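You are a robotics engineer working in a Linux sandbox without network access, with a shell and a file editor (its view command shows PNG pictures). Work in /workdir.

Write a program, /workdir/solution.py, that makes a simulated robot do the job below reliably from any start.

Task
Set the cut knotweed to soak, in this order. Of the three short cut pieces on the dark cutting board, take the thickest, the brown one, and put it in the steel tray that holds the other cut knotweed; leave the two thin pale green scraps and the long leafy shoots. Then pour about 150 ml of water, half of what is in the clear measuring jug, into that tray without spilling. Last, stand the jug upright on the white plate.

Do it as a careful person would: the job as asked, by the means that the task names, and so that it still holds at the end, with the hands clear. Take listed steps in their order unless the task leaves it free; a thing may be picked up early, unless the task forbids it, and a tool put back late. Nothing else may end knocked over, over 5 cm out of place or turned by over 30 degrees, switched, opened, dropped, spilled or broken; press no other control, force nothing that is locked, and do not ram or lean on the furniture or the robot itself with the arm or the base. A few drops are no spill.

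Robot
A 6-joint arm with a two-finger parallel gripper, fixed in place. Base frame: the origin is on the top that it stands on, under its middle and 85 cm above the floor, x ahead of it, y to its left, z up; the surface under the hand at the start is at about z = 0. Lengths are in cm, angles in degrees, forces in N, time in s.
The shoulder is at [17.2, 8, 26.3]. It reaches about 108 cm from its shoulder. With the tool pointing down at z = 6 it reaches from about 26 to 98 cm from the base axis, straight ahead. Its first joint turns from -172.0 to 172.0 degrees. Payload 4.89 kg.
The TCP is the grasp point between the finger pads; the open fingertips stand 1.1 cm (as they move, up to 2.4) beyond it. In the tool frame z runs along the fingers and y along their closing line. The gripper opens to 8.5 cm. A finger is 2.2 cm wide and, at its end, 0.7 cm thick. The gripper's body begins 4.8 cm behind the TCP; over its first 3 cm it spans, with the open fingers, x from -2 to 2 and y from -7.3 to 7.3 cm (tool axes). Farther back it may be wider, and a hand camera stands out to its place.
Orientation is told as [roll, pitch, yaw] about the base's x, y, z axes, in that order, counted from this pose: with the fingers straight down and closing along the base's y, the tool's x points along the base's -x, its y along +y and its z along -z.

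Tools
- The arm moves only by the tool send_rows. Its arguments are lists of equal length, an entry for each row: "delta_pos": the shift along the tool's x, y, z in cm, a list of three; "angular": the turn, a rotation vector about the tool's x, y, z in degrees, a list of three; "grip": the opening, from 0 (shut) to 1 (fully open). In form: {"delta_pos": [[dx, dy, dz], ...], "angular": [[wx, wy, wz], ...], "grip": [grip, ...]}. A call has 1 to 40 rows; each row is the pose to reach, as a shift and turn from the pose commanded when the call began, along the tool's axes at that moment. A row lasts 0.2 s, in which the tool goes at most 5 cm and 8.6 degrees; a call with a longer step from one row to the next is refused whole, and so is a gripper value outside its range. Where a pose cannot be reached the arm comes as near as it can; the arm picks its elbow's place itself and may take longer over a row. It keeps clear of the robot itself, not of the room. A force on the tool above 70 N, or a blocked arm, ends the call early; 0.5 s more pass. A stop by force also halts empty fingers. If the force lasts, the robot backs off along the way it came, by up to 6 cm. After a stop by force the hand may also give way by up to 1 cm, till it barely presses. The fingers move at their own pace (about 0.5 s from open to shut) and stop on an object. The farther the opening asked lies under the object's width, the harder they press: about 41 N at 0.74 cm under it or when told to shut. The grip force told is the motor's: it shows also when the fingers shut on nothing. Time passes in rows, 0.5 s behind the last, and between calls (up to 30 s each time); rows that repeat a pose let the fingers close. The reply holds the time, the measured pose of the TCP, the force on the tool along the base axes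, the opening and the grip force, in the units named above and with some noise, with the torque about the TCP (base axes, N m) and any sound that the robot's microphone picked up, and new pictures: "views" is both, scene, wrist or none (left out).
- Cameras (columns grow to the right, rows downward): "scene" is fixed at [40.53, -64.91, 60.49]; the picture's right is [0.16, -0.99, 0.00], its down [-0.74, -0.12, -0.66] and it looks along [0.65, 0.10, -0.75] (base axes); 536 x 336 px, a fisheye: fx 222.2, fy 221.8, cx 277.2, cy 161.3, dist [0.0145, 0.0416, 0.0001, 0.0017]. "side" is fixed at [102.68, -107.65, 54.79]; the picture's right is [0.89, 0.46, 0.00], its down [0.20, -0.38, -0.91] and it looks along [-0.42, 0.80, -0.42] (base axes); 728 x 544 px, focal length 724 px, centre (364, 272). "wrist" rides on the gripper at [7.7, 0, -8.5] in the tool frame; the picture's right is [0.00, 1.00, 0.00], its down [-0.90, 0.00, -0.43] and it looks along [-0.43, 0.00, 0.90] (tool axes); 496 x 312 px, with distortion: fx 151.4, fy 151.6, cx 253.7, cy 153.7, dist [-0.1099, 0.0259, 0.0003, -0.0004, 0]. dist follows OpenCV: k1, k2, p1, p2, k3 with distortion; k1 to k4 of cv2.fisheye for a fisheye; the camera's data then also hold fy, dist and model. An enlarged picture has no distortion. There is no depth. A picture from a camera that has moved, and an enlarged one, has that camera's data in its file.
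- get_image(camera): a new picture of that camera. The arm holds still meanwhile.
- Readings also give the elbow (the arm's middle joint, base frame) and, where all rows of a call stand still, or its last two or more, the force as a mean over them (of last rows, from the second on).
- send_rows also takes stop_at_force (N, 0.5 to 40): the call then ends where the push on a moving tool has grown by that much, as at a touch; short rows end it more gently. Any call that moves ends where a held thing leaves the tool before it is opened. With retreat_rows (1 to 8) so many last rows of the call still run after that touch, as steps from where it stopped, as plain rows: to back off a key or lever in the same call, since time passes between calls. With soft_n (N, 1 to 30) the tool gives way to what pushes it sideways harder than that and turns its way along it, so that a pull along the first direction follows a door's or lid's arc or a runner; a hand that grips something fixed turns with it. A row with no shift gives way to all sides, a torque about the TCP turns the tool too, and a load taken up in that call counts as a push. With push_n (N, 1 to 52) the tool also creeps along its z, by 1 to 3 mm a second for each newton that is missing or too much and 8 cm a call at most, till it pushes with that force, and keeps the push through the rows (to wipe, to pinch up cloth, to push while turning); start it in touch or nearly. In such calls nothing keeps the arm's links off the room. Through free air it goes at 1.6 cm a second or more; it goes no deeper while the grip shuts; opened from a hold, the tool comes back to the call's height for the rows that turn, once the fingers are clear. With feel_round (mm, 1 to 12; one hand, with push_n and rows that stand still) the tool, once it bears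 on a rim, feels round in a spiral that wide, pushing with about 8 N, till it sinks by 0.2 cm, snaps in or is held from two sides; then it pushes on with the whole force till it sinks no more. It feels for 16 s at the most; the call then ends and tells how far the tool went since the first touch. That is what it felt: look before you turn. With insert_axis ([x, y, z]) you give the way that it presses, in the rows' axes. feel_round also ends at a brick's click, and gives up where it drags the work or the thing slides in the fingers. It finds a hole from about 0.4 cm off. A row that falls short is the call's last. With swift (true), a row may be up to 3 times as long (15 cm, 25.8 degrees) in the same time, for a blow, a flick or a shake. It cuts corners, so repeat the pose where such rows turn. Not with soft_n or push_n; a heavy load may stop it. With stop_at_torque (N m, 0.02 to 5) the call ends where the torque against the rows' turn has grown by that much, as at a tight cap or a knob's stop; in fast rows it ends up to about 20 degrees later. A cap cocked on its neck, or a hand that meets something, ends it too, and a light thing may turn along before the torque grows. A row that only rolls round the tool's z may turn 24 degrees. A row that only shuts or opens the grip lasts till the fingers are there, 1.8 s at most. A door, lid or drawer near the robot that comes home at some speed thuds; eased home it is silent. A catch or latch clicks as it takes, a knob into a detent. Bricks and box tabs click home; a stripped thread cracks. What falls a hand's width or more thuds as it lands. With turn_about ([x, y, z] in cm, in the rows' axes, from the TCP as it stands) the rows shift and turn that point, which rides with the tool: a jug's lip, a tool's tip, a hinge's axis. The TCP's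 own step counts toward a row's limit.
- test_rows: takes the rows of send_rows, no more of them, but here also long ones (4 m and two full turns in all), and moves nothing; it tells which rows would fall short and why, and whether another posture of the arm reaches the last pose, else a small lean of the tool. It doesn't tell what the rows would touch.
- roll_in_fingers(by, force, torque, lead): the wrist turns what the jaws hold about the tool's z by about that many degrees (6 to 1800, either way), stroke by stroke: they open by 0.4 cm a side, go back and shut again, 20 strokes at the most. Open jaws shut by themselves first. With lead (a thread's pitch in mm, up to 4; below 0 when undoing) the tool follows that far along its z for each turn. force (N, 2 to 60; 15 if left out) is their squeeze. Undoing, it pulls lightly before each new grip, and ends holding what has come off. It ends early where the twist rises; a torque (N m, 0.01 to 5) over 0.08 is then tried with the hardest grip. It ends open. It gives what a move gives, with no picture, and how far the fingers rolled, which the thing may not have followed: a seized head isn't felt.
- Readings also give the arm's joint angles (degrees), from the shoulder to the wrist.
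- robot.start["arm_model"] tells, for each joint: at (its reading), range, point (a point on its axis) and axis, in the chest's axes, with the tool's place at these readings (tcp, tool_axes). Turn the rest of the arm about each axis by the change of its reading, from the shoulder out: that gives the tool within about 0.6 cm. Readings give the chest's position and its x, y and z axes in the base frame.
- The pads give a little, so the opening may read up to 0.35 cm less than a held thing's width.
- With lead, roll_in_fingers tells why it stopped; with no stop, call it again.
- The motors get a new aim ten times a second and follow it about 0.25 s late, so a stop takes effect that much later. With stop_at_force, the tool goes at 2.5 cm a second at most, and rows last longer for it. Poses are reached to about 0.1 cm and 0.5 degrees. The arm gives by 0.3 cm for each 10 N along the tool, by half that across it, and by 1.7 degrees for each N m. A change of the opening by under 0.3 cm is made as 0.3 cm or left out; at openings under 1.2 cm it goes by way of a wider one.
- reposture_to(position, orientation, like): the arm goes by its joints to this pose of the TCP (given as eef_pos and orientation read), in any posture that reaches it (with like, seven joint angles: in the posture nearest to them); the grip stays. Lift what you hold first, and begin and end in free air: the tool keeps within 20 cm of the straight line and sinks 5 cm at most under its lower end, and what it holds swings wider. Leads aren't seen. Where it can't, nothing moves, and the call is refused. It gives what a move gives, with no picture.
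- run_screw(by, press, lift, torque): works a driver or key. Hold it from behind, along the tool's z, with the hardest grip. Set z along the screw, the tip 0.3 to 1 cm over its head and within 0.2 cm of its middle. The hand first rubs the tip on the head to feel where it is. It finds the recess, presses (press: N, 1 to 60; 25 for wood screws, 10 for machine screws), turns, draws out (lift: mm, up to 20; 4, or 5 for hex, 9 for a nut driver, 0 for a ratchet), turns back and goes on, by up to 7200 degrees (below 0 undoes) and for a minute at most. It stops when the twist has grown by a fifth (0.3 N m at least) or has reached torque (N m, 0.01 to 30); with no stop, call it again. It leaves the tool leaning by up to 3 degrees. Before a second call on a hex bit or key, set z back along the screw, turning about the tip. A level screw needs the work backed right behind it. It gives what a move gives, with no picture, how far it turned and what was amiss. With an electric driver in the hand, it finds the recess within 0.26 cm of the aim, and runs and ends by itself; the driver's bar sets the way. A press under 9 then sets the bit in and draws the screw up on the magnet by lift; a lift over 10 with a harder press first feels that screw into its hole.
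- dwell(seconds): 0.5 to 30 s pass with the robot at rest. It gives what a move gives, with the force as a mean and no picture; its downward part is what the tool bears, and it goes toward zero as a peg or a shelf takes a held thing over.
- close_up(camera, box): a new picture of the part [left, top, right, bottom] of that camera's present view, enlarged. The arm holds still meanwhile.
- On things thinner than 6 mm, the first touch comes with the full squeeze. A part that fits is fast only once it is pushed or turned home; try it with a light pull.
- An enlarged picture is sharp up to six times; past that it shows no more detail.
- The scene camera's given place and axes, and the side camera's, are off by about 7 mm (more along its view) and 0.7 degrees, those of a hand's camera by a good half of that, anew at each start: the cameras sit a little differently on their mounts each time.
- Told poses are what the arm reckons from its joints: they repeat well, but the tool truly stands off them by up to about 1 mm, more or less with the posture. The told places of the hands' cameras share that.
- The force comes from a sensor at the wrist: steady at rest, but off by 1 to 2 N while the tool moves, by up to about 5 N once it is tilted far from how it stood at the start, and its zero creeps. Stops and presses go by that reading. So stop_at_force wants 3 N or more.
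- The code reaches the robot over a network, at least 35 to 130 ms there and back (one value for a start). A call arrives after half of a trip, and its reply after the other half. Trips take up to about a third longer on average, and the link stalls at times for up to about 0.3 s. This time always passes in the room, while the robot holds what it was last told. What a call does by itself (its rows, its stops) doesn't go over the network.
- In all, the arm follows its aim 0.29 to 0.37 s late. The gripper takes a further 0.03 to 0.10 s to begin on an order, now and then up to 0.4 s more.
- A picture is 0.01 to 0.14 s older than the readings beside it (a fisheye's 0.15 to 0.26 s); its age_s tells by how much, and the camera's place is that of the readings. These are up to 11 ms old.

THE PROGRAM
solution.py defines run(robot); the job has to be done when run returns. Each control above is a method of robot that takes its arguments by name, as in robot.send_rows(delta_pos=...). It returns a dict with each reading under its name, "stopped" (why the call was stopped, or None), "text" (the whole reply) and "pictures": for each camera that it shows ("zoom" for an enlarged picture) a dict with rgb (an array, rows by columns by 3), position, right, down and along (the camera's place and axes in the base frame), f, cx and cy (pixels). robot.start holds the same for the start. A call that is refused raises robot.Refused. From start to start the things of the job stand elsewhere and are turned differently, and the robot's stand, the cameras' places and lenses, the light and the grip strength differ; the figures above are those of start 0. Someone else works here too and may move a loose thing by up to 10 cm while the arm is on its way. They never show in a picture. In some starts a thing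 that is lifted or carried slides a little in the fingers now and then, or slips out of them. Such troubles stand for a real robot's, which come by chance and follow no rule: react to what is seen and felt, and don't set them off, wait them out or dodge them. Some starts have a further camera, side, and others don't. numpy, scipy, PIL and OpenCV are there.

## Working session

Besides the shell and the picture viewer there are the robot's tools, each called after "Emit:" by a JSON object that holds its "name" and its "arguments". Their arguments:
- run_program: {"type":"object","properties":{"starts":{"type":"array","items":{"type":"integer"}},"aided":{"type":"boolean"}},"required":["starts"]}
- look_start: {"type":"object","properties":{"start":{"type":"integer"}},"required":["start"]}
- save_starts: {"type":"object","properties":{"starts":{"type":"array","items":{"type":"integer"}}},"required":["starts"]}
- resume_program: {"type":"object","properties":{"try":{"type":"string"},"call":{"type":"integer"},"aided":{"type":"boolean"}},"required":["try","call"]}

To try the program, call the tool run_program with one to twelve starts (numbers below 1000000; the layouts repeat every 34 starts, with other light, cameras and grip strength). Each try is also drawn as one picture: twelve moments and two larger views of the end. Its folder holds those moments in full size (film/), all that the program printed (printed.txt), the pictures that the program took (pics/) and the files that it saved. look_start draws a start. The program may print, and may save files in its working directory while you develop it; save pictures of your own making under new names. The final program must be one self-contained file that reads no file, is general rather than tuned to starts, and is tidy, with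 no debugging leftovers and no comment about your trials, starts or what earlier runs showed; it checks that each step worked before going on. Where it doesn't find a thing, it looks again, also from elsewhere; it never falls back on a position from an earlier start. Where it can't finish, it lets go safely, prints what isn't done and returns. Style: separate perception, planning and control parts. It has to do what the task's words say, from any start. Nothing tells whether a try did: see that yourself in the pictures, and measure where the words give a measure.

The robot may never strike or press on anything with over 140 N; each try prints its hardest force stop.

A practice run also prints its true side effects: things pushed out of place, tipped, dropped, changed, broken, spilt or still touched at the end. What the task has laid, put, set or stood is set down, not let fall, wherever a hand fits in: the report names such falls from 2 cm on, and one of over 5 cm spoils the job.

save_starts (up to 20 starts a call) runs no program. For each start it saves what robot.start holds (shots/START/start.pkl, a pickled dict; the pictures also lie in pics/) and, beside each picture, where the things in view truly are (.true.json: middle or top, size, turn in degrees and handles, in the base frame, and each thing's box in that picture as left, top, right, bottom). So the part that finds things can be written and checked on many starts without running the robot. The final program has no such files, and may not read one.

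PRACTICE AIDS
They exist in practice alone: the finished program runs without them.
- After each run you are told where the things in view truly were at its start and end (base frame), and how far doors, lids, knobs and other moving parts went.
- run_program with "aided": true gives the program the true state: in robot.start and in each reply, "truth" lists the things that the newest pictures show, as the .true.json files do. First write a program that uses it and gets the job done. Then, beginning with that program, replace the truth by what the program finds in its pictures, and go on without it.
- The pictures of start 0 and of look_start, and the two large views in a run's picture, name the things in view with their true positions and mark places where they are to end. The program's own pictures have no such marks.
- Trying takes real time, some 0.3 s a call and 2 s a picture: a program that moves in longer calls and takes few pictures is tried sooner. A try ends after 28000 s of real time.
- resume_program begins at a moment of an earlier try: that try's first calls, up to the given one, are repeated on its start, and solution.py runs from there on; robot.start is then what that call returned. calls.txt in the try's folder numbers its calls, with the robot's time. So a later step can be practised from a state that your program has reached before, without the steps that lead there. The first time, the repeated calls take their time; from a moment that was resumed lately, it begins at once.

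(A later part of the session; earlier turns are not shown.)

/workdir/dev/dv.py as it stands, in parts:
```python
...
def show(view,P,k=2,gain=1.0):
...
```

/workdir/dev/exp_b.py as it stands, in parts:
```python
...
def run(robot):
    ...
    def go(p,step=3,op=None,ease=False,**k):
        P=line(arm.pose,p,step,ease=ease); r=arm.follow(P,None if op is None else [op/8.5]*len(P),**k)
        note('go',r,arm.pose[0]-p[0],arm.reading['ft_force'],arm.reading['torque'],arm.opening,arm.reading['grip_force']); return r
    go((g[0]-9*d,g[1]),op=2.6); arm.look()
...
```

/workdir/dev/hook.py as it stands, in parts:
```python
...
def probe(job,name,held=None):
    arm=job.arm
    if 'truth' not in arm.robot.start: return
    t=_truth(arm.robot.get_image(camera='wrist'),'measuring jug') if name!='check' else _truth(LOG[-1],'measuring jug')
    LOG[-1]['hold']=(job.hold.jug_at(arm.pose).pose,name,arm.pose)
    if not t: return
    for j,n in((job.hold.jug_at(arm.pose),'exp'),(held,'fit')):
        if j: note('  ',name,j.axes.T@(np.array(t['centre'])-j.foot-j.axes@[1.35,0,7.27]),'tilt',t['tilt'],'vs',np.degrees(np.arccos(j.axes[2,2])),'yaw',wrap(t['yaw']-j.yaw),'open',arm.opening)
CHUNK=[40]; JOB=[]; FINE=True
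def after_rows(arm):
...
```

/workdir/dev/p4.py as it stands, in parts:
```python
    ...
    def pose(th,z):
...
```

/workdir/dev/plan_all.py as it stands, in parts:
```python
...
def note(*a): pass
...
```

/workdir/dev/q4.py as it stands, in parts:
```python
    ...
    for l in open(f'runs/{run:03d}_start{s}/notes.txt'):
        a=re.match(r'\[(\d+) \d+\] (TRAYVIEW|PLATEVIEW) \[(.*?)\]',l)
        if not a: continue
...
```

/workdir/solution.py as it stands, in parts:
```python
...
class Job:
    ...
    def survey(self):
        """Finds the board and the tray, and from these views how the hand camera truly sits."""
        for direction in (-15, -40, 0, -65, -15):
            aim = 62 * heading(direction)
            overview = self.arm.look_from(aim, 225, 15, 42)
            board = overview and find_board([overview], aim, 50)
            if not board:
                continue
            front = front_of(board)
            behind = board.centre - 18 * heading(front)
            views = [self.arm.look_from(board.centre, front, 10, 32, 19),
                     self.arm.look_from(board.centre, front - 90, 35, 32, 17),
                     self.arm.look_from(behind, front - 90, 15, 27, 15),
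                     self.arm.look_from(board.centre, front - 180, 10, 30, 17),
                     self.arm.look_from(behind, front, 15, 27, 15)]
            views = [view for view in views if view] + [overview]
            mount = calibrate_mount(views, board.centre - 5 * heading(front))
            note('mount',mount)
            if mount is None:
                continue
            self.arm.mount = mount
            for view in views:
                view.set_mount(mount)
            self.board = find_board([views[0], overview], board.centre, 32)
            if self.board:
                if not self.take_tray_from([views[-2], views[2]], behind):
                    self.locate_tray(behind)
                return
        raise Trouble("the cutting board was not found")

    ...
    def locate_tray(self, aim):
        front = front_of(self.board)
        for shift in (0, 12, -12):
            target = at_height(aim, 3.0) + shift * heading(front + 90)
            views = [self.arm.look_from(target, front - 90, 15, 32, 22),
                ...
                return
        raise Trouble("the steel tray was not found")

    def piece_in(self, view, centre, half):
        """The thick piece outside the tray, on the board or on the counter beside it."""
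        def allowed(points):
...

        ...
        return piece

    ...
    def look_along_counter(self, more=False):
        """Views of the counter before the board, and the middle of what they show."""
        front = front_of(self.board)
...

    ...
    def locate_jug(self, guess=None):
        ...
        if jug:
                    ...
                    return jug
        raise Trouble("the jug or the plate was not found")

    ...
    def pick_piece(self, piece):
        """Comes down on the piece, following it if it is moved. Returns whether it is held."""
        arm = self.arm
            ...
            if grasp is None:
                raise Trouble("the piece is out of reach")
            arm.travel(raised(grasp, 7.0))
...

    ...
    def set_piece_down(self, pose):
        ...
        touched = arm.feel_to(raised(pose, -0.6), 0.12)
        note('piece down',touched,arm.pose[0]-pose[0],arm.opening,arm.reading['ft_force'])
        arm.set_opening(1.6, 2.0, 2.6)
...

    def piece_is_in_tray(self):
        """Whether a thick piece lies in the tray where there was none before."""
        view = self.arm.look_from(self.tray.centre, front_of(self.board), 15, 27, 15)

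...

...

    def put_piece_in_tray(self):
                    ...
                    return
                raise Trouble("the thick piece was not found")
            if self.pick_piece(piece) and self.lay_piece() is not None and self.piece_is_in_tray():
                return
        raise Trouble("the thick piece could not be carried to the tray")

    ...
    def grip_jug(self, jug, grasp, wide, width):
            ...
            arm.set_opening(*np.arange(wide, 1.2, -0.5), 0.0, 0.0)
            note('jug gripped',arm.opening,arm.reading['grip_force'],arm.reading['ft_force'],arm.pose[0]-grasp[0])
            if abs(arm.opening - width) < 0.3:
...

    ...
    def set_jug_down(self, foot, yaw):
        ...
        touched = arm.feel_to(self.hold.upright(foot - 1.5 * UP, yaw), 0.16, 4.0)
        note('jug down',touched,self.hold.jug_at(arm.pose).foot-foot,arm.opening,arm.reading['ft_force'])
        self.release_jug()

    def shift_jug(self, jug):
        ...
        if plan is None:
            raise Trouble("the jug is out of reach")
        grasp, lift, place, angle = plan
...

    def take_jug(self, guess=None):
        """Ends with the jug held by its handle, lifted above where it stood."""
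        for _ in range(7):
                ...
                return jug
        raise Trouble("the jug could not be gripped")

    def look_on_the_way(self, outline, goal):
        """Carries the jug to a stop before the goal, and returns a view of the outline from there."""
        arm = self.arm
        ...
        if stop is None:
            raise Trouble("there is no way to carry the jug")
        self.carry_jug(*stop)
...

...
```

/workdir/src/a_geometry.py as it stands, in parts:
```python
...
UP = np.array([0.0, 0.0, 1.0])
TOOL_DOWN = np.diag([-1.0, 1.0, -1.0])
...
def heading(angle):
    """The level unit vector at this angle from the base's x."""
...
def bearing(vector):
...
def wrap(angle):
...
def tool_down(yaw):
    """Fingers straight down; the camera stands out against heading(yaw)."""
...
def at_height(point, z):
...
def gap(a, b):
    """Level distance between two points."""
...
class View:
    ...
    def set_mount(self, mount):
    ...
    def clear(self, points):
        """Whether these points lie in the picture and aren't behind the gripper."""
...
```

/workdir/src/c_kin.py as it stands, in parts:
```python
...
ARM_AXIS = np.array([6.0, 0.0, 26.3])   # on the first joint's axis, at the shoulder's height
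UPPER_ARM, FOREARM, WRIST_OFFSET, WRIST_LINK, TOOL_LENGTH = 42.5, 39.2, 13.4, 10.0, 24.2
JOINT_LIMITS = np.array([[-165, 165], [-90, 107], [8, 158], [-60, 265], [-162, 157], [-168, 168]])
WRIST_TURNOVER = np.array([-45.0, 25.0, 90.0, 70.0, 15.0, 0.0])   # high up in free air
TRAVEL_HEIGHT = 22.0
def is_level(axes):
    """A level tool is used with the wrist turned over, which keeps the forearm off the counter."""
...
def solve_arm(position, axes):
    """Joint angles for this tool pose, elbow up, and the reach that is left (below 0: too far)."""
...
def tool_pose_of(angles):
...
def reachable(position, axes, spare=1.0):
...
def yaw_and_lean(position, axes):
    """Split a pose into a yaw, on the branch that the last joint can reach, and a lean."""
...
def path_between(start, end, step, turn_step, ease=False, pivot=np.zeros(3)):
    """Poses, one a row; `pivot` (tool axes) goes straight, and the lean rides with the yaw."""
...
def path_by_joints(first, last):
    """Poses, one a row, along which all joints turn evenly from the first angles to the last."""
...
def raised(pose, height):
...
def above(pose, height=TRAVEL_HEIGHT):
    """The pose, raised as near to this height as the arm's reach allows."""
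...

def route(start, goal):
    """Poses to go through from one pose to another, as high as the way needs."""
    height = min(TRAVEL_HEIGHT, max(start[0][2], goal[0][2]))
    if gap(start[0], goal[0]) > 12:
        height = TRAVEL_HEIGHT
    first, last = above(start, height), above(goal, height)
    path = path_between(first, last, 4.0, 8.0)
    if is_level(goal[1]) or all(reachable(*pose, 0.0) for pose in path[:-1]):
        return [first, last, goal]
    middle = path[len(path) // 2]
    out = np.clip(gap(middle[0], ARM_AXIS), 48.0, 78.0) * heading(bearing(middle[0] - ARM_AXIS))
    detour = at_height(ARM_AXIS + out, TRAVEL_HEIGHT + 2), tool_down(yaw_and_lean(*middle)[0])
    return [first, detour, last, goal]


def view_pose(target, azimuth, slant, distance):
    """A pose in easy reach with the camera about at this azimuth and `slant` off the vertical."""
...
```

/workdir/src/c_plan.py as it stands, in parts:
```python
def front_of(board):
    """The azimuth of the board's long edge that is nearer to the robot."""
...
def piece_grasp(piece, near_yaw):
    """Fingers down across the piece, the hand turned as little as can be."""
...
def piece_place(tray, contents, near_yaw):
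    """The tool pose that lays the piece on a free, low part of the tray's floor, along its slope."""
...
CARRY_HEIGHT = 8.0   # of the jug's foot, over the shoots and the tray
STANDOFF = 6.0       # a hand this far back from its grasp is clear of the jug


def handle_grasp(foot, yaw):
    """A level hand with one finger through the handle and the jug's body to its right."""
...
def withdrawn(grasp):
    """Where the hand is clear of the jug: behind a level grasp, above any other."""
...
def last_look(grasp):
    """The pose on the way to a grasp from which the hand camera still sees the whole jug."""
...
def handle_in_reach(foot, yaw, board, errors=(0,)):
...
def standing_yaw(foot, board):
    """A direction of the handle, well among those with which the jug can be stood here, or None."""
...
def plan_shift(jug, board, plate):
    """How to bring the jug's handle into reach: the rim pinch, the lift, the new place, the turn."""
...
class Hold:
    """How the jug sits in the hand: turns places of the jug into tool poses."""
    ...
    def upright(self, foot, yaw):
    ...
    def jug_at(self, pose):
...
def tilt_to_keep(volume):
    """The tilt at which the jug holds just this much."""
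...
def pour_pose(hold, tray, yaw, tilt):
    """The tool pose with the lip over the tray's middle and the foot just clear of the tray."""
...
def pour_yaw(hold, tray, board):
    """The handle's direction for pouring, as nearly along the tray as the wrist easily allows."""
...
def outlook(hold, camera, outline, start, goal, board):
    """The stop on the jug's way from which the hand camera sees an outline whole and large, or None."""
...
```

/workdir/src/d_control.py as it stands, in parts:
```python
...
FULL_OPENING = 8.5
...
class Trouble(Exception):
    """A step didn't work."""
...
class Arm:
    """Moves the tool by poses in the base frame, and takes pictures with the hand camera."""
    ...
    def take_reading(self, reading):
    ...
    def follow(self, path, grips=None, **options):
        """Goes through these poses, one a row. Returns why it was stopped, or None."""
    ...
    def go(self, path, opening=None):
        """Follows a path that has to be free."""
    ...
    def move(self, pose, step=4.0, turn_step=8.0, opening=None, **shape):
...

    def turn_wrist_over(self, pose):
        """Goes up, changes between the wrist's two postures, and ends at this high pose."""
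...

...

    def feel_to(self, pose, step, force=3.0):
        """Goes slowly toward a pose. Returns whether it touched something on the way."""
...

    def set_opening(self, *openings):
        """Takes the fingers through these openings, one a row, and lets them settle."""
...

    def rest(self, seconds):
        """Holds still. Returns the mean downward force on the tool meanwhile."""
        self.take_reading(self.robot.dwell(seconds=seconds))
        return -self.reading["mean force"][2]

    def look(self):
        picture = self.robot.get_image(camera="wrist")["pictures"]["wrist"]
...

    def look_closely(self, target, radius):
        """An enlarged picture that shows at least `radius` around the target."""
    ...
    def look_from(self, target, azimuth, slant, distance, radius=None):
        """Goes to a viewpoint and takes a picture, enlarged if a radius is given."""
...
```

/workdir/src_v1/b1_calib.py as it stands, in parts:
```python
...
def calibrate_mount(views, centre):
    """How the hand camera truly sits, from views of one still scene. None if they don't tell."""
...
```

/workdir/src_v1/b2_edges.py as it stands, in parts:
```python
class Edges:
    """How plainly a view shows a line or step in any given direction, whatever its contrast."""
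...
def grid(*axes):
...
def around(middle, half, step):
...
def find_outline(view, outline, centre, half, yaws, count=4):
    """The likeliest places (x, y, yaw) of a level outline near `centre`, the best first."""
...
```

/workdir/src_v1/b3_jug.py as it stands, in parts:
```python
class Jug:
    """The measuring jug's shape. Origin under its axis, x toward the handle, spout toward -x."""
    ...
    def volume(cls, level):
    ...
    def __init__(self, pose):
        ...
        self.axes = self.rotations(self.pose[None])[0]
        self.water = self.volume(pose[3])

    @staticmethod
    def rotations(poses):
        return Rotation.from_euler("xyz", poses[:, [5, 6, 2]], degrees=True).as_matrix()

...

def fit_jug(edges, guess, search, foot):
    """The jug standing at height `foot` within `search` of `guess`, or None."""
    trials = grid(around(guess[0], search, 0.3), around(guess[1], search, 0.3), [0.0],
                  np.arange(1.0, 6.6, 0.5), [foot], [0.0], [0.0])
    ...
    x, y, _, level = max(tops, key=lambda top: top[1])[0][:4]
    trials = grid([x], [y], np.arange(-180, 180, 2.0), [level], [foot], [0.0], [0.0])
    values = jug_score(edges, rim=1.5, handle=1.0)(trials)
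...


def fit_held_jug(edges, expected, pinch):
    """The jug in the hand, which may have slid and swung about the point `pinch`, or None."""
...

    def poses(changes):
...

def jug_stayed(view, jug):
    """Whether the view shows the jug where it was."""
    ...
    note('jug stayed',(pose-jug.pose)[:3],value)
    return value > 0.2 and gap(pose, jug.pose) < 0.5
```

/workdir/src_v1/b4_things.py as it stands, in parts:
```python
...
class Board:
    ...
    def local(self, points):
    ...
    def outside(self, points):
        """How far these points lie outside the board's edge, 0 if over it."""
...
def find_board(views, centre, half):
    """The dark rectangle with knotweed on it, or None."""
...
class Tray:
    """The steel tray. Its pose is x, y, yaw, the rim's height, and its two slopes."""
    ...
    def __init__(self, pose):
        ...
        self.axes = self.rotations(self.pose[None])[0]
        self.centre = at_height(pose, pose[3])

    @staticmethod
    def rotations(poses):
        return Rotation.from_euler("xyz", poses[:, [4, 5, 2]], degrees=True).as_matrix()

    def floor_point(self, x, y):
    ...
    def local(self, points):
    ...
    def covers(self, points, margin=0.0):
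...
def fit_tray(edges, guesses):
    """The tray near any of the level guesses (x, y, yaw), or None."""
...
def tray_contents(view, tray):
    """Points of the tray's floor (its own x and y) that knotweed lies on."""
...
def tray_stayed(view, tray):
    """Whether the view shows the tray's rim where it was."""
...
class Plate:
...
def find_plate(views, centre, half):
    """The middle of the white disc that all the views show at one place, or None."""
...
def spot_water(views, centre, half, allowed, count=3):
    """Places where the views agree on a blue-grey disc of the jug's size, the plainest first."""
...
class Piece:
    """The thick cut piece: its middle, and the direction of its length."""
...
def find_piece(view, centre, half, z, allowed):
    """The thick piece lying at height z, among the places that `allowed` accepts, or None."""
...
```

```bash
cd /workdir && python3 - <<'E'
p='src/c_kin.py'; s=open(p).read()
s=s.replace("JOINT_LIMITS = np.array([[-165, 165], [-90, 107], [8, 158], [-60, 265], [-162, 157], [-168, 168]])",
"# The first joint is kept well inside its range, away from the robot's own body.\nJOINT_LIMITS = np.array([[-95, 95], [-90, 107], [8, 158], [-60, 265], [-162, 157], [-168, 168]])")
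old=s[s.index("def route("):s.index("def view_pose(")]
new='''def route(start, goal):
    """Poses from above the start to above the goal, as high as the way needs."""
    height = min(TRAVEL_HEIGHT, max(start[0][2], goal[0][2]))
    if gap(start[0], goal[0]) > 12:
        height = TRAVEL_HEIGHT
    first, last = above(start, height), above(goal, height)
    path = path_between(first, last, 4.0, 8.0)
    if is_level(goal[1]) or all(reachable(*pose, 0.0) for pose in path[:-1]):
        return [first, last]
    middle = path[len(path) // 2]
    out = np.clip(gap(middle[0], ARM_AXIS), 48.0, 78.0) * heading(bearing(middle[0] - ARM_AXIS))
    detour = at_height(ARM_AXIS + out, TRAVEL_HEIGHT + 2), tool_down(yaw_and_lean(*middle)[0])
    return [first, detour, last]


'''
s=s.replace(old,new); open(p,'w').write(s)

p='src/d_control.py'; s=open(p).read()
old=s[s.index("    def turn_wrist_over("):s.index("    def feel_to")]
new='''    def rise_to(self, pose):
        if pose[0][2] > self.pose[0][2] + 0.3:
            self.move(pose)

    def swing_to(self, pose):
        """Goes to a high pose by the joints, and turns the wrist over on the way if it has to."""
        goal = solve_arm(*pose)[0]
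        before, after = (WRIST_TURNOVER * [1, 1, 1, 1, np.sign(q[4]), 1] for q in (self.angles, goal))
        self.rise_to(above(self.pose))
        self.go(path_by_joints(self.angles, before))
        if before[4] != after[4]:
            position, axes = tool_pose_of(after)
            orientation = Rotation.from_matrix(axes @ TOOL_DOWN.T).as_euler("xyz", degrees=True)
            self.take_reading(self.robot.reposture_to(
                position=position.tolist(), orientation=orientation.tolist(),
                like=np.insert(after, 2, 0.0).tolist()))
            if self.angles[4] * after[4] < 0:
                raise Trouble("the wrist did not turn over")
        self.go(path_by_joints(self.angles, goal))

    def cross_to(self, pose, opening):
        """Goes to above a pose by straight lines. Returns whether the arm could follow them."""
        first, *legs = route(self.pose, pose)
        try:
            self.rise_to(first)
            for leg in legs:
                self.move(leg, opening=opening)
        except OutOfReach:
            return False
        return True

    def travel(self, pose, opening=FULL_OPENING):
        """Goes to a pose with an empty hand, above everything on the counter."""
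        if is_level(pose[1]) != (self.angles[4] < 0) or not self.cross_to(pose, opening):
            self.swing_to(above(pose))
        if np.linalg.norm(pose[0] - self.pose[0]) > 0.3 or abs(self.opening - opening) > 0.3:
            self.move(pose, opening=opening)

'''
s=s.replace(old,new)
old=s[s.index("    def rest(self"):s.index("    def look(self)")]
s=s.replace(old,'''    def rest(self, seconds):
        self.take_reading(self.robot.dwell(seconds=seconds))

''')
open(p,'w').write(s)

p='src/b3_jug.py'; s=open(p).read()
s=s.replace('''def fit_jug(edges, guess, search, foot):
    """The jug standing at height `foot` within `search` of `guess`, or None."""
    trials = grid(around(guess[0], search, 0.3), around(guess[1], search, 0.3), [0.0],''','''def fit_jug(edges, guess, foot, yaws):
    """The jug standing at height `foot` near `guess` and turned to one of the `yaws`, or None."""
    trials = grid(around(guess[0], 3.0, 0.3), around(guess[1], 3.0, 0.3), [0.0],''')
s=s.replace("trials = grid([x], [y], np.arange(-180, 180, 2.0), [level]","trials = grid([x], [y], yaws, [level]")
s=s[:s.index("def fit_held_jug")]+s[s.index("def jug_stayed"):]
s=s.replace("return value > 0.2 and gap(pose, jug.pose) < 0.5","return value > 0.15 and gap(pose, jug.pose) < 0.5")
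open(p,'w').write(s.rstrip()+"\n")

p='src/b4_things.py'; s=open(p).read()
s=s.replace('''        self.centre = at_height(pose, pose[3])

    @staticmethod
    def rotations(poses):
        return Rotation.from_euler("xyz", poses[:, [4, 5, 2]]''','''        self.centre = at_height(pose, pose[3])
        self.outline = self.centre + self.rim @ self.axes.T

    @staticmethod
    def rotations(poses):
        return Rotation.from_euler("xyz", poses[:, [4, 5, 2]]''')
open(p,'w').write(s)
E
cat > src/e_job.py <<'E'


# ======================================================================================
# The job
# ======================================================================================

ASKED_VOLUME = 150.0
VOLUME_TOLERANCE = 30.0
PIECE_CARRY_HEIGHT = 9.0    # of the TCP: the piece just clears the shoots and the tray's rim


def in_reach(points):
    distance = np.linalg.norm((points - ARM_AXIS)[..., :2], axis=-1)
    return (distance > 32) & (distance < 120)


class Job:
    def __init__(self, arm):
        self.arm = arm
        self.board = self.tray = self.contents = self.plate = None
        self.piece_home = None  # the pose in which the piece was taken, while it is held
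        self.jug = None         # the jug as it last stood
        self.hold = None        # how the jug sits in the hand, while it is held
        self.to_keep = None     # the water that is to stay in the jug
        self.undone = ["put the thick piece in the tray", "pour half of the water into the tray",
                       "stand the jug on the plate"]

    # ---- looking -----------------------------------------------------------------------

    def survey(self):
        """Finds the board and the tray, and from these views how the hand camera truly sits."""
        for direction in (-15, -40, 0, -65, -15):
            aim = 62 * heading(direction)
            overview = self.arm.look_from(aim, 225, 15, 42)
            board = overview and find_board([overview], aim, 50)
            if not board:
                continue
            front = front_of(board)
            behind = board.centre - 18 * heading(front)
            views = [self.arm.look_from(board.centre, front, 10, 32, 19),
                     self.arm.look_from(board.centre, front - 90, 35, 32, 17),
                     self.arm.look_from(behind, front - 90, 15, 27, 15),
                     self.arm.look_from(board.centre, front - 180, 10, 30, 17),
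                     self.arm.look_from(behind, front, 15, 27, 15)]
            of_tray = [view for view in (views[4], views[2]) if view]
            views = [view for view in views if view] + [overview]
            mount = calibrate_mount(views, board.centre - 5 * heading(front))
            note('mount',mount)
            if mount is None:
                continue
            self.arm.mount = mount
            for view in views:
                view.set_mount(mount)
            self.board = find_board([views[0], overview], board.centre, 32)
            if self.board:
                if not self.take_tray_from(of_tray, behind):
                    self.locate_tray(behind)
                return
        raise Trouble("the cutting board was not found")

    def take_tray_from(self, views, aim):
        """Notes the tray and what lies in it. Returns whether these views show it."""
        if len(views) < 2:
            return False
        guesses = find_outline(views[0], Tray.rim + 4 * UP, aim, 28, np.arange(-90, 90, 3.0), 3)
        tray = fit_tray([Edges(view) for view in views], guesses)
        contents = tray_contents(views[0], tray) if tray else []
        if len(contents) < 50:
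            return False
        self.tray, self.contents = tray, contents
        return True

    def locate_tray(self, aim):
        front = front_of(self.board)
        for shift in (0, 12, -12):
            target = at_height(aim, 3.0) + shift * heading(front + 90)
            views = [self.arm.look_from(target, front + swing, 15, 32, 22) for swing in (0, -90)]
            if self.take_tray_from([view for view in views if view], target):
                return
        raise Trouble("the steel tray was not found")

    def relocate_tray(self):
        """Looks for the tray anew. Returns whether it is still in its old place."""
        before = self.tray.centre
        self.locate_tray(before)
        return gap(before, self.tray.centre) < 0.8

    def piece_in(self, view, centre, half):
        """The thick piece outside the tray, on the board or on the counter beside it."""
        def allowed(points):
            return (self.board.outside(points) < 12) & ~self.tray.covers(points, 0.3)

        piece = find_piece(view, centre, half, Board.top + Piece.thickness / 2, allowed)
        if piece and self.board.outside(piece.centre) > 0.3:
            piece = find_piece(view, piece.centre, 6, Piece.thickness / 2, allowed)
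        return piece

    def locate_piece(self):
        front = front_of(self.board)
        for swing, slant, distance, radius in ((0, 10, 32, 21), (-90, 20, 36, 26), (-180, 10, 34, 24)):
            view = self.arm.look_from(self.board.centre, front + swing, slant, distance, radius)
            piece = view and self.piece_in(view, self.board.centre, 36)
            if piece:
                return piece
        return None

    def piece_is_in_tray(self):
        """Whether a thick piece lies in the tray where there was none before."""
        def allowed(points):
            nearest = cKDTree(self.contents).query(self.tray.local(points)[..., :2])[0]
            return self.tray.covers(points, -1.0) & (nearest > 0.6)

        height = self.tray.floor_point(0, 0)[2] + Piece.thickness / 2
        for swing in (0, -90):
            view = self.arm.look_from(self.tray.centre, front_of(self.board) + swing, 15, 27, 15)
            if view and find_piece(view, self.tray.centre, 14, height, allowed):
                return True
        return False

    def look_along_counter(self, more):
        """Views of the counter before the board, and the middle of what they show."""
        front = front_of(self.board)
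        middle, along = at_height(self.board.centre, 0) + 28 * heading(front), heading(front + 90)
        stops = ((-20, 15), (10, 30), (40, 30)) if more else ((5, 15), (33, 15))
        views = [self.arm.look_from(middle + shift * along, front, slant, 42) for shift, slant in stops]
        return [view for view in views if view], middle + 20 * along

    def views_around(self, place):
        toward_robot, target = bearing(ARM_AXIS - place), at_height(place, 1.0)
        views = [self.arm.look_from(target, toward_robot + swing, slant, 33, 13.5)
                 for swing, slant in ((40, 45), (-40, 45), (0, 30))]
        return [view for view in views if view]

    def jug_in(self, views, guess, yaws=np.arange(-180, 180, 2.0)):
        if len(views) < 2:
            return None
        floor = Board.top if self.board.outside(guess) == 0 else 0.0
        if self.plate is not None and gap(guess, self.plate) < 5.0:
            floor = Plate.floor
        return fit_jug([Edges(view) for view in views], guess, floor, yaws)

    def locate_jug(self):
        """The jug, looked for first where it last stood and then all along the counter."""
        if self.jug and self.plate is not None:
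            jug = self.jug_in(self.views_around(self.jug.foot), self.jug.foot)
            if jug:
                return jug
        for more in (False, False, True):
            views, middle = self.look_along_counter(more)
            plate = find_plate(views, middle, 60)
            self.plate = self.plate if plate is None else plate
            for guess in spot_water(views, middle, 60, in_reach, 3 if more else 1):
                jug = self.jug_in(self.views_around(guess), guess)
                if jug and self.plate is not None:
                    return jug
        raise Trouble("the jug or the plate was not found")

    # ---- the piece ---------------------------------------------------------------------

    def holds_piece(self):
        if not 0.95 < self.arm.opening < 2.0:
            self.piece_home = None
        return self.piece_home is not None

    def pick_piece(self, piece):
        """Comes down on the piece, following it if it is moved. Returns whether it is held."""
        arm = self.arm
        grasp = piece_grasp(piece, arm.yaw)
        for _ in range(4):
            if grasp is None:
                raise Trouble("the piece is out of reach")
            arm.travel(raised(grasp, 7.0))
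            before, piece = piece, self.piece_in(arm.look_closely(piece.centre, 7.0), piece.centre, 8)
            if piece is None:
                return False
            grasp = piece_grasp(piece, arm.yaw)
            if grasp and gap(before.centre, piece.centre) < 1.0 and abs(wrap(2 * (before.yaw - piece.yaw))) < 30:
                break
        else:
            return False
        arm.move(raised(grasp, 2.5), opening=2.7)
        if not arm.feel_to(grasp, 0.3, 4.0):
            arm.set_opening(2.0, 1.4, 0.6)
            self.piece_home = arm.pose
        note('gripped',arm.opening,arm.reading['grip_force'])
        if self.holds_piece():
            return True
        arm.set_opening(2.7)
        arm.move(raised(arm.pose, 6.0))
        return False

    def carry_piece(self, pose):
        """Carries the piece low to above this pose. Returns whether it is still held."""
        arm = self.arm
        try:
            arm.rise_to(raised(self.piece_home, 1.5))
            if self.holds_piece():
                arm.move((at_height(arm.pose[0], PIECE_CARRY_HEIGHT), arm.pose[1]), step=2.0)
                arm.move((at_height(pose[0], PIECE_CARRY_HEIGHT), pose[1]), step=3.0, ease=True)
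        except Trouble:
            arm.rest(0.5)
            if self.holds_piece():
                raise
        return self.holds_piece()

    def set_piece_down(self, pose):
        arm = self.arm
        arm.follow(path_between(arm.pose, raised(pose, 1.2), 1.5, 4.0))
        touched = arm.feel_to(raised(pose, -0.6), 0.12)
        note('piece down',touched,arm.pose[0]-pose[0],arm.opening,arm.reading['ft_force'])
        arm.set_opening(1.6, 2.0, 2.6)
        self.piece_home = None
        arm.move(raised(arm.pose, 7.0), step=2.0)

    def put_piece_back(self):
        if self.carry_piece(self.piece_home):
            self.set_piece_down(self.piece_home)

    def put_piece_in_tray(self):
        tray_is_sure = False
        for _ in range(6):
            piece = self.locate_piece()
            if piece is None:
                if self.piece_is_in_tray():
                    return
                raise Trouble("the thick piece was not found")
            place = piece_place(self.tray, self.contents, front_of(self.board) + 180)
            if not (self.pick_piece(piece) and self.carry_piece(place)):
                continue
            if tray_is_sure or tray_stayed(self.arm.look(), self.tray):
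                self.set_piece_down(place)
                if self.piece_is_in_tray():
                    return
            else:
                self.put_piece_back()
                tray_is_sure = self.relocate_tray()
        raise Trouble("the thick piece could not be carried to the tray")

    # ---- the jug -----------------------------------------------------------------------

    def holds_jug(self):
        if self.arm.opening < 0.15:
            self.hold = None
        return self.hold is not None

    def grip_jug(self, grasp, widths, is_sure):
        """Feels its way to the grasp and shuts the fingers. Returns whether they hold the jug."""
        arm = self.arm
        arm.travel(last_look(grasp), JUG_OPENING if is_level(grasp[1]) else FULL_OPENING)
        if not (is_sure or jug_stayed(arm.look(), self.jug)):
            return False
        arm.move(withdrawn(grasp), step=2.0, opening=JUG_OPENING)
        if not arm.feel_to(grasp, 0.4, 5.0):
            arm.set_opening(2.2, 1.8, 1.4, 0.0, 0.0)
            note('jug gripped',arm.opening,arm.reading['grip_force'],arm.reading['ft_force'],arm.pose[0]-grasp[0])
            if widths[0] < arm.opening < widths[1]:
                self.hold = Hold(arm.pose, self.jug)
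                return True
        self.release_jug()
        return False

    def release_jug(self):
        self.hold = None
        self.arm.set_opening(1.5, 2.0, JUG_OPENING)
        self.arm.move(withdrawn(self.arm.pose), step=1.0)

    def carry_jug(self, foot, yaw, step=2.0):
        self.arm.move(self.hold.upright(foot, yaw), step, 5.0, ease=True, pivot=self.hold.foot)
        if not self.holds_jug():
            raise Trouble("the jug slipped out of the fingers")

    def set_jug_down(self, foot, yaw):
        """Lowers the jug till it is felt to stand, lets go and draws the hand out."""
        arm = self.arm
        if self.hold.jug_at(arm.pose).foot[2] > foot[2] + 2.6:
            self.carry_jug(foot + 2.5 * UP, yaw, 1.0)
        touched = arm.feel_to(self.hold.upright(foot - 1.0 * UP, yaw), 0.16, 4.0)
        note('jug down',touched,self.hold.jug_at(arm.pose).foot-foot,arm.opening,arm.reading['ft_force'])
        self.jug = self.jug.stood_at(foot, yaw)
        self.release_jug()

    def put_jug_back(self):
        held = self.hold.jug_at(self.arm.pose)
        height = CARRY_HEIGHT if is_level(self.arm.pose[1]) else held.foot[2]
        self.carry_jug(at_height(held.foot, height), held.yaw)
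        self.carry_jug(at_height(self.jug.foot, height), self.jug.yaw)
        self.set_jug_down(self.jug.foot, self.jug.yaw)

    def shift_jug(self, is_sure):
        """Takes the jug by its rim, just off the counter, to where its handle is in reach."""
        jug = self.jug
        plan = plan_shift(jug, self.board, self.plate)
        if plan is None:
            raise Trouble("the jug is out of reach")
        grasp, lift, place, angle = plan
        note('shift',lift,place-jug.foot,angle,'lean',np.linalg.norm(yaw_and_lean(*grasp)[1]))
        if not self.grip_jug(grasp, WALL_WIDTHS, is_sure):
            return
        try:
            self.carry_jug(jug.foot + lift * UP, jug.yaw, 0.7)
            self.carry_jug(at_height(place, jug.foot[2] + lift), jug.yaw, 1.5)
            self.carry_jug(at_height(place, jug.foot[2] + lift), jug.yaw + angle)
            self.set_jug_down(place, jug.yaw + angle)
        except Trouble:
            self.arm.rest(0.5)
            if self.holds_jug():
                raise
            self.release_jug()

    def take_jug(self):
        """Ends with the jug held by its handle, lifted above where it stood."""
        last_seen = None
        for _ in range(7):
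            jug = self.jug = self.locate_jug()
            is_sure = last_seen is not None and np.abs(wrap(jug.pose - last_seen.pose))[:3] @ [1, 1, 0.1] < 0.6
            last_seen = jug
            if not handle_in_reach(jug.foot, jug.yaw, self.board):
                self.shift_jug(is_sure)
            elif self.grip_jug(handle_grasp(jug.foot, jug.yaw), HANDLE_WIDTHS, is_sure):
                self.carry_jug(at_height(jug.foot, CARRY_HEIGHT), jug.yaw, 1.0)
                return
        raise Trouble("the jug could not be gripped")

    def look_on_the_way(self, outline, goal):
        """Carries the jug to a stop before the goal, and returns a view of the outline from there."""
        arm = self.arm
        held = self.hold.jug_at(arm.pose)
        stop = outlook(self.hold, arm.camera, outline, (held.foot, held.yaw), goal, self.board)
        if stop is None:
            raise Trouble("there is no way to carry the jug")
        self.carry_jug(*stop)
        return arm.look()

    def tip_jug(self, yaw):
        """Tips the jug about its lip, slowly once the water runs, till it holds what is to stay."""
        first, last = tilt_to_keep(self.jug.water) - 5.0, tilt_to_keep(self.to_keep)
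        note('pour',self.jug.water,self.to_keep,first,last)
        there = np.r_[np.linspace(0, first, 24)[1:], np.arange(first, last, 0.35), last]
        back = np.r_[last - 1, np.linspace(last - 3, 0, 22), 0]
        self.arm.go([pour_pose(self.hold, self.tray, yaw, tilt) for tilt in there])
        self.arm.rest(5.0)
        probe(self,'tipped')
        self.arm.go([pour_pose(self.hold, self.tray, yaw, tilt) for tilt in back])

    def pour_water(self):
        tray_is_sure = False
        for _ in range(3):
            self.take_jug()
            if self.to_keep is None:
                self.to_keep = self.jug.water - (ASKED_VOLUME + self.jug.water / 2) / 2
            yaw = pour_yaw(self.hold, self.tray, self.board)
            if yaw is None:
                raise Trouble("the tray is out of reach")
            goal = self.hold.jug_at(pour_pose(self.hold, self.tray, yaw, 0.0)).foot, yaw
            view = self.look_on_the_way(self.tray.outline, goal)
            note('TRAYVIEW',self.tray.pose)
            if tray_is_sure or tray_stayed(view, self.tray):
                self.carry_jug(*goal)
                self.tip_jug(yaw)
                return
            self.put_jug_back()
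            tray_is_sure = self.relocate_tray()
        raise Trouble("the tray did not stay in one place")

    def place_on_plate(self):
        """The jug's foot and yaw on the plate."""
        foot = self.plate + Plate.floor * UP
        yaw = standing_yaw(foot, self.board)
        if yaw is None:
            raise Trouble("the plate is out of reach")
        return foot, yaw

    def stand_jug_on_plate(self):
        """Ends with the jug seen standing in the middle of the plate."""
        plate_is_sure = False
        for _ in range(4):
            if not self.holds_jug():
                self.take_jug()
            foot, yaw = self.place_on_plate()
            view = self.look_on_the_way(self.plate + Plate.outline, (at_height(foot, CARRY_HEIGHT), yaw))
            note('PLATEVIEW',self.plate)
            plate = find_plate([view], self.plate, 24)
            if plate is None and not plate_is_sure:
                self.put_jug_back()
                self.plate, plate_is_sure = None, True
                continue
            if plate is not None and gap(plate, self.plate) > 0.8:
                self.plate = plate
                foot, yaw = self.place_on_plate()
            self.carry_jug(at_height(foot, CARRY_HEIGHT), yaw)
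            self.set_jug_down(foot, yaw)
            views = self.views_around(foot)
            plate = find_plate(views, foot, 22)
            self.plate = self.plate if plate is None else plate
            self.jug = self.jug_in(views, foot, around(yaw, 16, 2.0)) or self.locate_jug()
            if gap(self.jug.foot, self.plate) < 2.5:
                return
        raise Trouble("the jug could not be stood on the plate")

    # ---- the whole ---------------------------------------------------------------------

    def work(self):
        self.survey()
        self.put_piece_in_tray()
        self.undone.pop(0)
        self.pour_water()
        pouring = self.undone.pop(0)
        self.stand_jug_on_plate()
        if self.jug.water > self.to_keep + VOLUME_TOLERANCE:
            self.undone.insert(0, pouring)
            self.pour_water()
            self.stand_jug_on_plate()
        self.undone = [] if abs(self.jug.water - self.to_keep) < VOLUME_TOLERANCE else [pouring]
        self.arm.rise_to(above(self.arm.pose, 30.0))

    def let_go(self):
        """Sets down what is still held where it was taken, and draws the hand clear."""
        if self.holds_jug():
            self.put_jug_back()
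        elif self.holds_piece():
            self.put_piece_back()
        self.arm.set_opening(max(self.arm.opening, JUG_OPENING))
        self.arm.rise_to(above(self.arm.pose))


def run(robot):
    job = Job(Arm(robot))
    try:
        job.work()
    except (Trouble, robot.Refused) as trouble:
        print(f"Stopped: {trouble}.")
        try:
            job.let_go()
        except (Trouble, robot.Refused) as further:
            print(f"Could not let go and withdraw: {further}.")
    if job.undone:
        print("Not done: " + "; ".join(job.undone) + ".")
    else:
        print(f"Done. About {job.jug.water:.0f} ml are left in the jug.")
E
python3 - <<'E'
p='/workdir/src/c_plan.py'; s=open(p).read()
s=s.replace("STANDOFF = 6.0       # a hand this far back from its grasp is clear of the jug\n","""STANDOFF = 6.0       # a hand this far back from its grasp is clear of the jug
JUG_OPENING = 2.6    # lets one finger pass between the handle and the wall
HANDLE_WIDTHS, WALL_WIDTHS = (0.75, 1.3), (0.15, 0.95)   # openings that tell of a good grip
""")
open(p,'w').write(s)
p='/workdir/src/b3_jug.py'; s=open(p).read()
s=s.replace('''        self.water = self.volume(pose[3])
''','''        self.water = self.volume(pose[3])

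    def stood_at(self, foot, yaw):
        return Jug([foot[0], foot[1], yaw, self.pose[3], foot[2], 0.0, 0.0])
''')
open(p,'w').write(s)
E
sed -i 's/FINE=True/FINE=False/' dev/hook.py; sed -i 's/np.degrees(np.arccos(j.axes\[2,2\]))/np.degrees(np.arccos(min(1,j.axes[2,2])))/' dev/hook.py; sh mk.sh; python3 dev/plan_all.py > v/plan.txt; grep -ci None v/plan.txt; python3 dev/turnover.py | tail -3
```

```text
0
0 [(24, 23, 15), (22, 24, 12), (22, 24, 18), (22, 22, 20)]Traceback (most recent call last):
  File "/workdir/dev/turnover.py", line 12, in <module>
    poses=[above(view_pose(at_height(jug.foot,1),tr_,30,33)),above(last_look(handle_grasp(jug.foot,jug.yaw))),above(withdrawn(handle_grasp(at_height(plate,.65),standing_yaw(at_height(plate,.65),board)))),above(view_pose(at_height(plate,1),bearing(ARM_AXIS-plate)+40,45,33))]
                                                                                                                                                                                                            ~~~~~^^^^^^^^^^^^^^^^^^^^^^^^^^^^^^^^^^^^^^^^^^^^^^^^^^^^^^^^^^^^^^^^
  File "/workdir/src/c_kin.py", line 107, in above
    lifts = np.arange(height - pose[0][2], 2.5, -1.0)
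                               ~~~~^^^
TypeError: 'NoneType' object is not subscriptable
```

Emit:
{"name": "run_program", "arguments": {"starts": [49,55,36,51,54,50], "aided": true}}

```text
start 49: the program ran to its end; ended at 211 s after 93 calls; force stops 0; side effects: none; picture: runs/020_start49/film.png
truly, at the start (base frame, cm): knotweed piece middle [60.9, -13.8, 2.6], turned 125.0 degrees; steel tray middle [82.6, -6.6, 2.6], turned -52.0 degrees; measuring jug middle [59.3, -55.8, 7.3], turned -10.0 degrees; side plate middle [32.0, -35.4, 1.0], turned 38.0 degrees; leafy tip of the slender knotweed shoot middle [62.7, -8.2, 3.4], turned 159.0 degrees; sixth length of the stout knotweed shoot middle [62.0, -8.9, 2.6], turned 136.0 degrees; fifth length of the stout knotweed shoot middle [65.6, -12.2, 2.7], turned 140.0 degrees; fifth length of the slender knotweed shoot middle [67.5, -11.3, 2.5], turned 135.0 degrees; fourth length of the split knotweed shoot middle [66.9, -5.9, 2.5], turned 123.0 degrees; leafy tip of the stout knotweed shoot middle [58.7, -4.5, 2.8], turned 134.0 degrees; fourth length of the stout knotweed shoot middle [69.0, -15.3, 2.8], turned 133.0 degrees; fourth length of the slender knotweed shoot middle [69.6, -13.4, 2.5], turned 135.0 degrees; third length of the split knotweed shoot middle [70.5, -10.5, 2.6], turned 131.0 degrees; fifth length of the split knotweed shoot middle [65.1, -2.9, 2.4], turned 113.0 degrees; third length of the slender knotweed shoot middle [72.7, -16.8, 2.6], turned 130.0 degrees; leafy tip of the split knotweed shoot middle [63.8, 1.6, 2.9], turned 112.0 degrees
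truly, at the end (base frame, cm): knotweed piece middle [83.3, -2.3, 1.6], turned 39.0 degrees; steel tray middle [82.6, -6.5, 2.6], turned -52.0 degrees; measuring jug middle [33.6, -35.2, 7.9], turned 9.0 degrees; side plate middle [32.0, -35.4, 1.0], turned 38.0 degrees; thin knotweed offcut middle [65.3, -23.9, 2.3], turned 126.0 degrees; kitchen scale tare button middle [26.1, 0.6, 1.9], slid to -0.0 (shut 0.0, open 0.2); sixth length of the stout knotweed shoot middle [62.0, -8.9, 2.6], turned 136.0 degrees; leafy tip of the stout knotweed shoot middle [58.7, -4.5, 2.8], turned 134.0 degrees; leafy tip of the slender knotweed shoot middle [62.7, -8.2, 3.4], turned 159.0 degrees; fifth length of the stout knotweed shoot middle [65.6, -12.2, 2.7], turned 140.0 degrees; knotweed stub middle [69.5, -25.7, 2.3], turned 143.0 degrees
truly, parts that move: kitchen scale tare button slides from 0 (shut) to 2 (open) mm: -0 at the start, -0 to -0 on the way, -0 at the end
Done. About 149 ml are left in the jug.

start 55: the program ran to its end; ended at 237 s after 96 calls; force stops 0; side effects: none; picture: runs/020_start55/film.png
truly, at the start (base frame, cm): knotweed piece middle [66.3, -31.3, 2.6], turned 132.0 degrees; steel tray middle [82.6, -6.6, 2.6], turned -53.0 degrees; measuring jug middle [84.0, -51.3, 7.3], turned -144.0 degrees; side plate middle [34.0, -31.7, 1.0], turned 150.0 degrees
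truly, at the end (base frame, cm): knotweed piece middle [82.0, -0.5, 1.5], turned -159.0 degrees; steel tray middle [82.6, -6.6, 2.6], turned -52.0 degrees; measuring jug middle [35.6, -31.5, 7.9], turned 11.0 degrees; side plate middle [34.0, -31.7, 1.0], turned 150.0 degrees; kitchen scale tare button middle [26.1, 0.6, 1.9], slid to -0.0 (shut 0.0, open 0.2)
truly, parts that move: induction plate heat dial turns from 210 (shut) to 0 (open) degrees: 210 at the start, 210 to 210 on the way, 210 at the end; kitchen scale tare button slides from 0 (shut) to 2 (open) mm: -0 at the start, -0 to -0 on the way, -0 at the end
Done. About 157 ml are left in the jug.

start 36: the program ran to its end; ended at 234 s after 98 calls; force stops 0; side effects: none; picture: runs/020_start36/film.png
truly, at the start (base frame, cm): knotweed piece middle [52.9, -17.7, 2.6], turned 53.0 degrees; steel tray middle [82.6, -6.6, 2.6], turned -52.0 degrees; measuring jug middle [81.8, -69.4, 7.3], turned -130.0 degrees; side plate middle [60.8, -59.9, 1.0], turned 36.0 degrees; thin knotweed offcut middle [65.3, -23.9, 2.3], turned 126.0 degrees; knotweed stub middle [69.5, -25.7, 2.3], turned 143.0 degrees
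truly, at the end (base frame, cm): knotweed piece middle [82.4, -2.1, 1.6], turned -15.0 degrees; steel tray middle [82.6, -6.5, 2.6], turned -52.0 degrees; measuring jug middle [61.9, -59.0, 7.9], turned 38.0 degrees; side plate middle [60.8, -59.9, 1.0], turned 36.0 degrees; knotweed stub middle [69.5, -25.7, 2.3], turned 143.0 degrees; thin knotweed offcut middle [65.3, -23.9, 2.3], turned 126.0 degrees
truly, parts that move: induction plate heat dial turns from 210 (shut) to 0 (open) degrees: 210 at the start, 210 to 210 on the way, 210 at the end
Done. About 152 ml are left in the jug.

start 51: the program ran to its end; ended at 226 s after 96 calls; force stops 0; side effects: none; picture: runs/020_start51/film.png
truly, at the start (base frame, cm): knotweed piece middle [55.9, -14.9, 2.6], turned 80.0 degrees; steel tray middle [79.0, -3.1, 2.6], turned -53.0 degrees; measuring jug middle [65.7, -56.6, 7.3], turned -133.0 degrees; side plate middle [32.7, -33.1, 1.0], turned 118.0 degrees; thin knotweed offcut middle [61.8, -20.4, 2.3], turned 126.0 degrees; knotweed stub middle [65.9, -22.2, 2.3], turned 143.0 degrees; cutting board middle [64.4, -14.2, 1.0], turned -51.0 degrees; second length of the stout knotweed shoot middle [72.1, -19.9, 2.8], turned 127.0 degrees; third length of the stout knotweed shoot middle [68.8, -15.7, 2.8], turned 130.0 degrees; fourth length of the stout knotweed shoot middle [65.5, -11.8, 2.8], turned 133.0 degrees; fifth length of the stout knotweed shoot middle [62.1, -8.7, 2.7], turned 140.0 degrees; second length of the slender knotweed shoot middle [73.2, -18.1, 2.7], turned 131.0 degrees; butt end of the stout knotweed shoot middle [77.3, -25.1, 2.8], turned 141.0 degrees; fourth length of the slender knotweed shoot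 middle [66.0, -9.9, 2.5], turned 135.0 degrees; sixth length of the stout knotweed shoot middle [58.5, -5.4, 2.6], turned 136.0 degrees; leafy tip of the slender knotweed shoot middle [59.1, -4.7, 3.4], turned 159.0 degrees
truly, at the end (base frame, cm): knotweed piece middle [79.0, 1.4, 1.6], turned -5.0 degrees; steel tray middle [79.1, -3.0, 2.6], turned -52.0 degrees; measuring jug middle [34.1, -33.0, 7.9], turned 8.0 degrees; side plate middle [32.7, -33.1, 1.0], turned 118.0 degrees
truly, parts that move: induction plate heat dial turns from 210 (shut) to 0 (open) degrees: 210 at the start, 210 to 210 on the way, 210 at the end; kitchen scale tare button slides from 0 (shut) to 2 (open) mm: -0 at the start, -0 to -0 on the way, -0 at the end
Done. About 144 ml are left in the jug.

start 54: the program ran to its end; ended at 224 s after 95 calls; force stops 0; side effects: none; picture: runs/020_start54/film.png
truly, at the start (base frame, cm): knotweed piece middle [76.9, -30.7, 2.6], turned 130.0 degrees; steel tray middle [82.6, -6.6, 2.6], turned -52.0 degrees; measuring jug middle [68.3, -77.4, 7.3], turned -45.0 degrees; side plate middle [43.2, -47.6, 1.0], turned 60.0 degrees; thin knotweed offcut middle [65.3, -23.9, 2.3], turned 126.0 degrees; knotweed stub middle [69.5, -25.7, 2.3], turned 143.0 degrees; fourth length of the stout knotweed shoot middle [69.0, -15.3, 2.8], turned 133.0 degrees; fifth length of the stout knotweed shoot middle [65.6, -12.2, 2.7], turned 140.0 degrees; cutting board middle [68.0, -17.7, 1.0], turned -51.0 degrees; third length of the stout knotweed shoot middle [72.3, -19.2, 2.8], turned 130.0 degrees; leafy tip of the slender knotweed shoot middle [62.7, -8.2, 3.4], turned 159.0 degrees; sixth length of the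 stout knotweed shoot middle [62.0, -8.9, 2.6], turned 136.0 degrees; fourth length of the slender knotweed shoot middle [69.6, -13.4, 2.5], turned 135.0 degrees; sixth length of the slender knotweed shoot middle [65.8, -10.0, 2.6], turned 152.0 degrees; fifth length of the slender knotweed shoot middle [67.5, -11.3, 2.5], turned 135.0 degrees; third length of the slender knotweed shoot middle [72.7, -16.8, 2.6], turned 130.0 degrees
truly, at the end (base frame, cm): knotweed piece middle [83.1, -1.6, 1.5], turned -143.0 degrees; steel tray middle [82.6, -6.5, 2.6], turned -52.0 degrees; measuring jug middle [44.6, -47.2, 7.9], turned 27.0 degrees; side plate middle [43.2, -47.6, 1.0], turned 60.0 degrees; thin knotweed offcut middle [65.3, -23.9, 2.3], turned 126.0 degrees; knotweed stub middle [69.5, -25.7, 2.3], turned 143.0 degrees
truly, parts that move: induction plate heat dial turns from 210 (shut) to 0 (open) degrees: 210 at the start, 210 to 210 on the way, 210 at the end; top larder cabinet drawer slides from 0 (shut) to 495 (open) mm: 0 at the start, 0 to 0 on the way, 0 at the end
Done. About 159 ml are left in the jug.

start 50: the program ran to its end; ended at 219 s after 94 calls; force stops 0; side effects: none; picture: runs/020_start50/film.png
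truly, at the start (base frame, cm): knotweed piece middle [68.4, -33.7, 2.6], turned -132.0 degrees; steel tray middle [79.0, -3.1, 2.6], turned -53.0 degrees; measuring jug middle [75.5, -59.4, 7.3], turned -33.0 degrees; side plate middle [33.4, -27.9, 1.0], turned -23.0 degrees; thin knotweed offcut middle [61.8, -20.4, 2.3], turned 126.0 degrees; knotweed stub middle [65.9, -22.2, 2.3], turned 143.0 degrees; cutting board middle [64.4, -14.2, 1.0], turned -51.0 degrees; fourth length of the stout knotweed shoot middle [65.5, -11.8, 2.8], turned 133.0 degrees; third length of the stout knotweed shoot middle [68.8, -15.7, 2.8], turned 130.0 degrees; fifth length of the stout knotweed shoot middle [62.1, -8.7, 2.7], turned 140.0 degrees; second length of the stout knotweed shoot middle [72.1, -19.9, 2.8], turned 127.0 degrees; sixth length of the stout knotweed shoot middle [58.5, -5.4, 2.6], turned 136.0 degrees; leafy tip of the slender knotweed shoot middle [59.1, -4.7, 3.4], turned 159.0 degrees; third length of the slender knotweed shoot middle [69.1, -13.3, 2.6], turned 130.0 degrees; fourth length of the slender knotweed shoot middle [66.0, -9.9, 2.5], turned 135.0 degrees; sixth length of the slender knotweed shoot middle [62.3, -6.5, 2.6], turned 152.0 degrees
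truly, at the end (base frame, cm): knotweed piece middle [79.5, 1.1, 1.6], turned -141.0 degrees; steel tray middle [79.1, -3.0, 2.6], turned -52.0 degrees; measuring jug middle [34.6, -27.4, 7.9], turned 15.0 degrees; side plate middle [33.4, -27.9, 1.0], turned -23.0 degrees; leafy tip of the slender knotweed shoot middle [59.1, -4.7, 3.4], turned 159.0 degrees; sixth length of the stout knotweed shoot middle [58.5, -5.4, 2.6], turned 136.0 degrees; leafy tip of the stout knotweed shoot middle [55.1, -1.0, 2.8], turned 134.0 degrees; thin knotweed offcut middle [61.8, -20.4, 2.3], turned 126.0 degrees; fifth length of the stout knotweed shoot middle [62.1, -8.7, 2.7], turned 140.0 degrees; sixth length of the slender knotweed shoot middle [62.3, -6.5, 2.6], turned 152.0 degrees; fourth length of the stout knotweed shoot middle [65.5, -11.8, 2.8], turned 133.0 degrees; fifth length of the slender knotweed shoot middle [63.9, -7.8, 2.5], turned 135.0 degrees; cutting board middle [64.4, -14.2, 1.0], turned -51.0 degrees; knotweed stub middle [65.9, -22.2, 2.3], turned 143.0 degrees; fourth length of the slender knotweed shoot middle [66.0, -9.9, 2.5], turned 135.0 degrees; fourth length of the split knotweed shoot middle [63.3, -2.4, 2.5], turned 123.0 degrees
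truly, parts that move: induction plate heat dial turns from 210 (shut) to 0 (open) degrees: 210 at the start, 210 to 210 on the way, 210 at the end
Done. About 155 ml are left in the jug.
```

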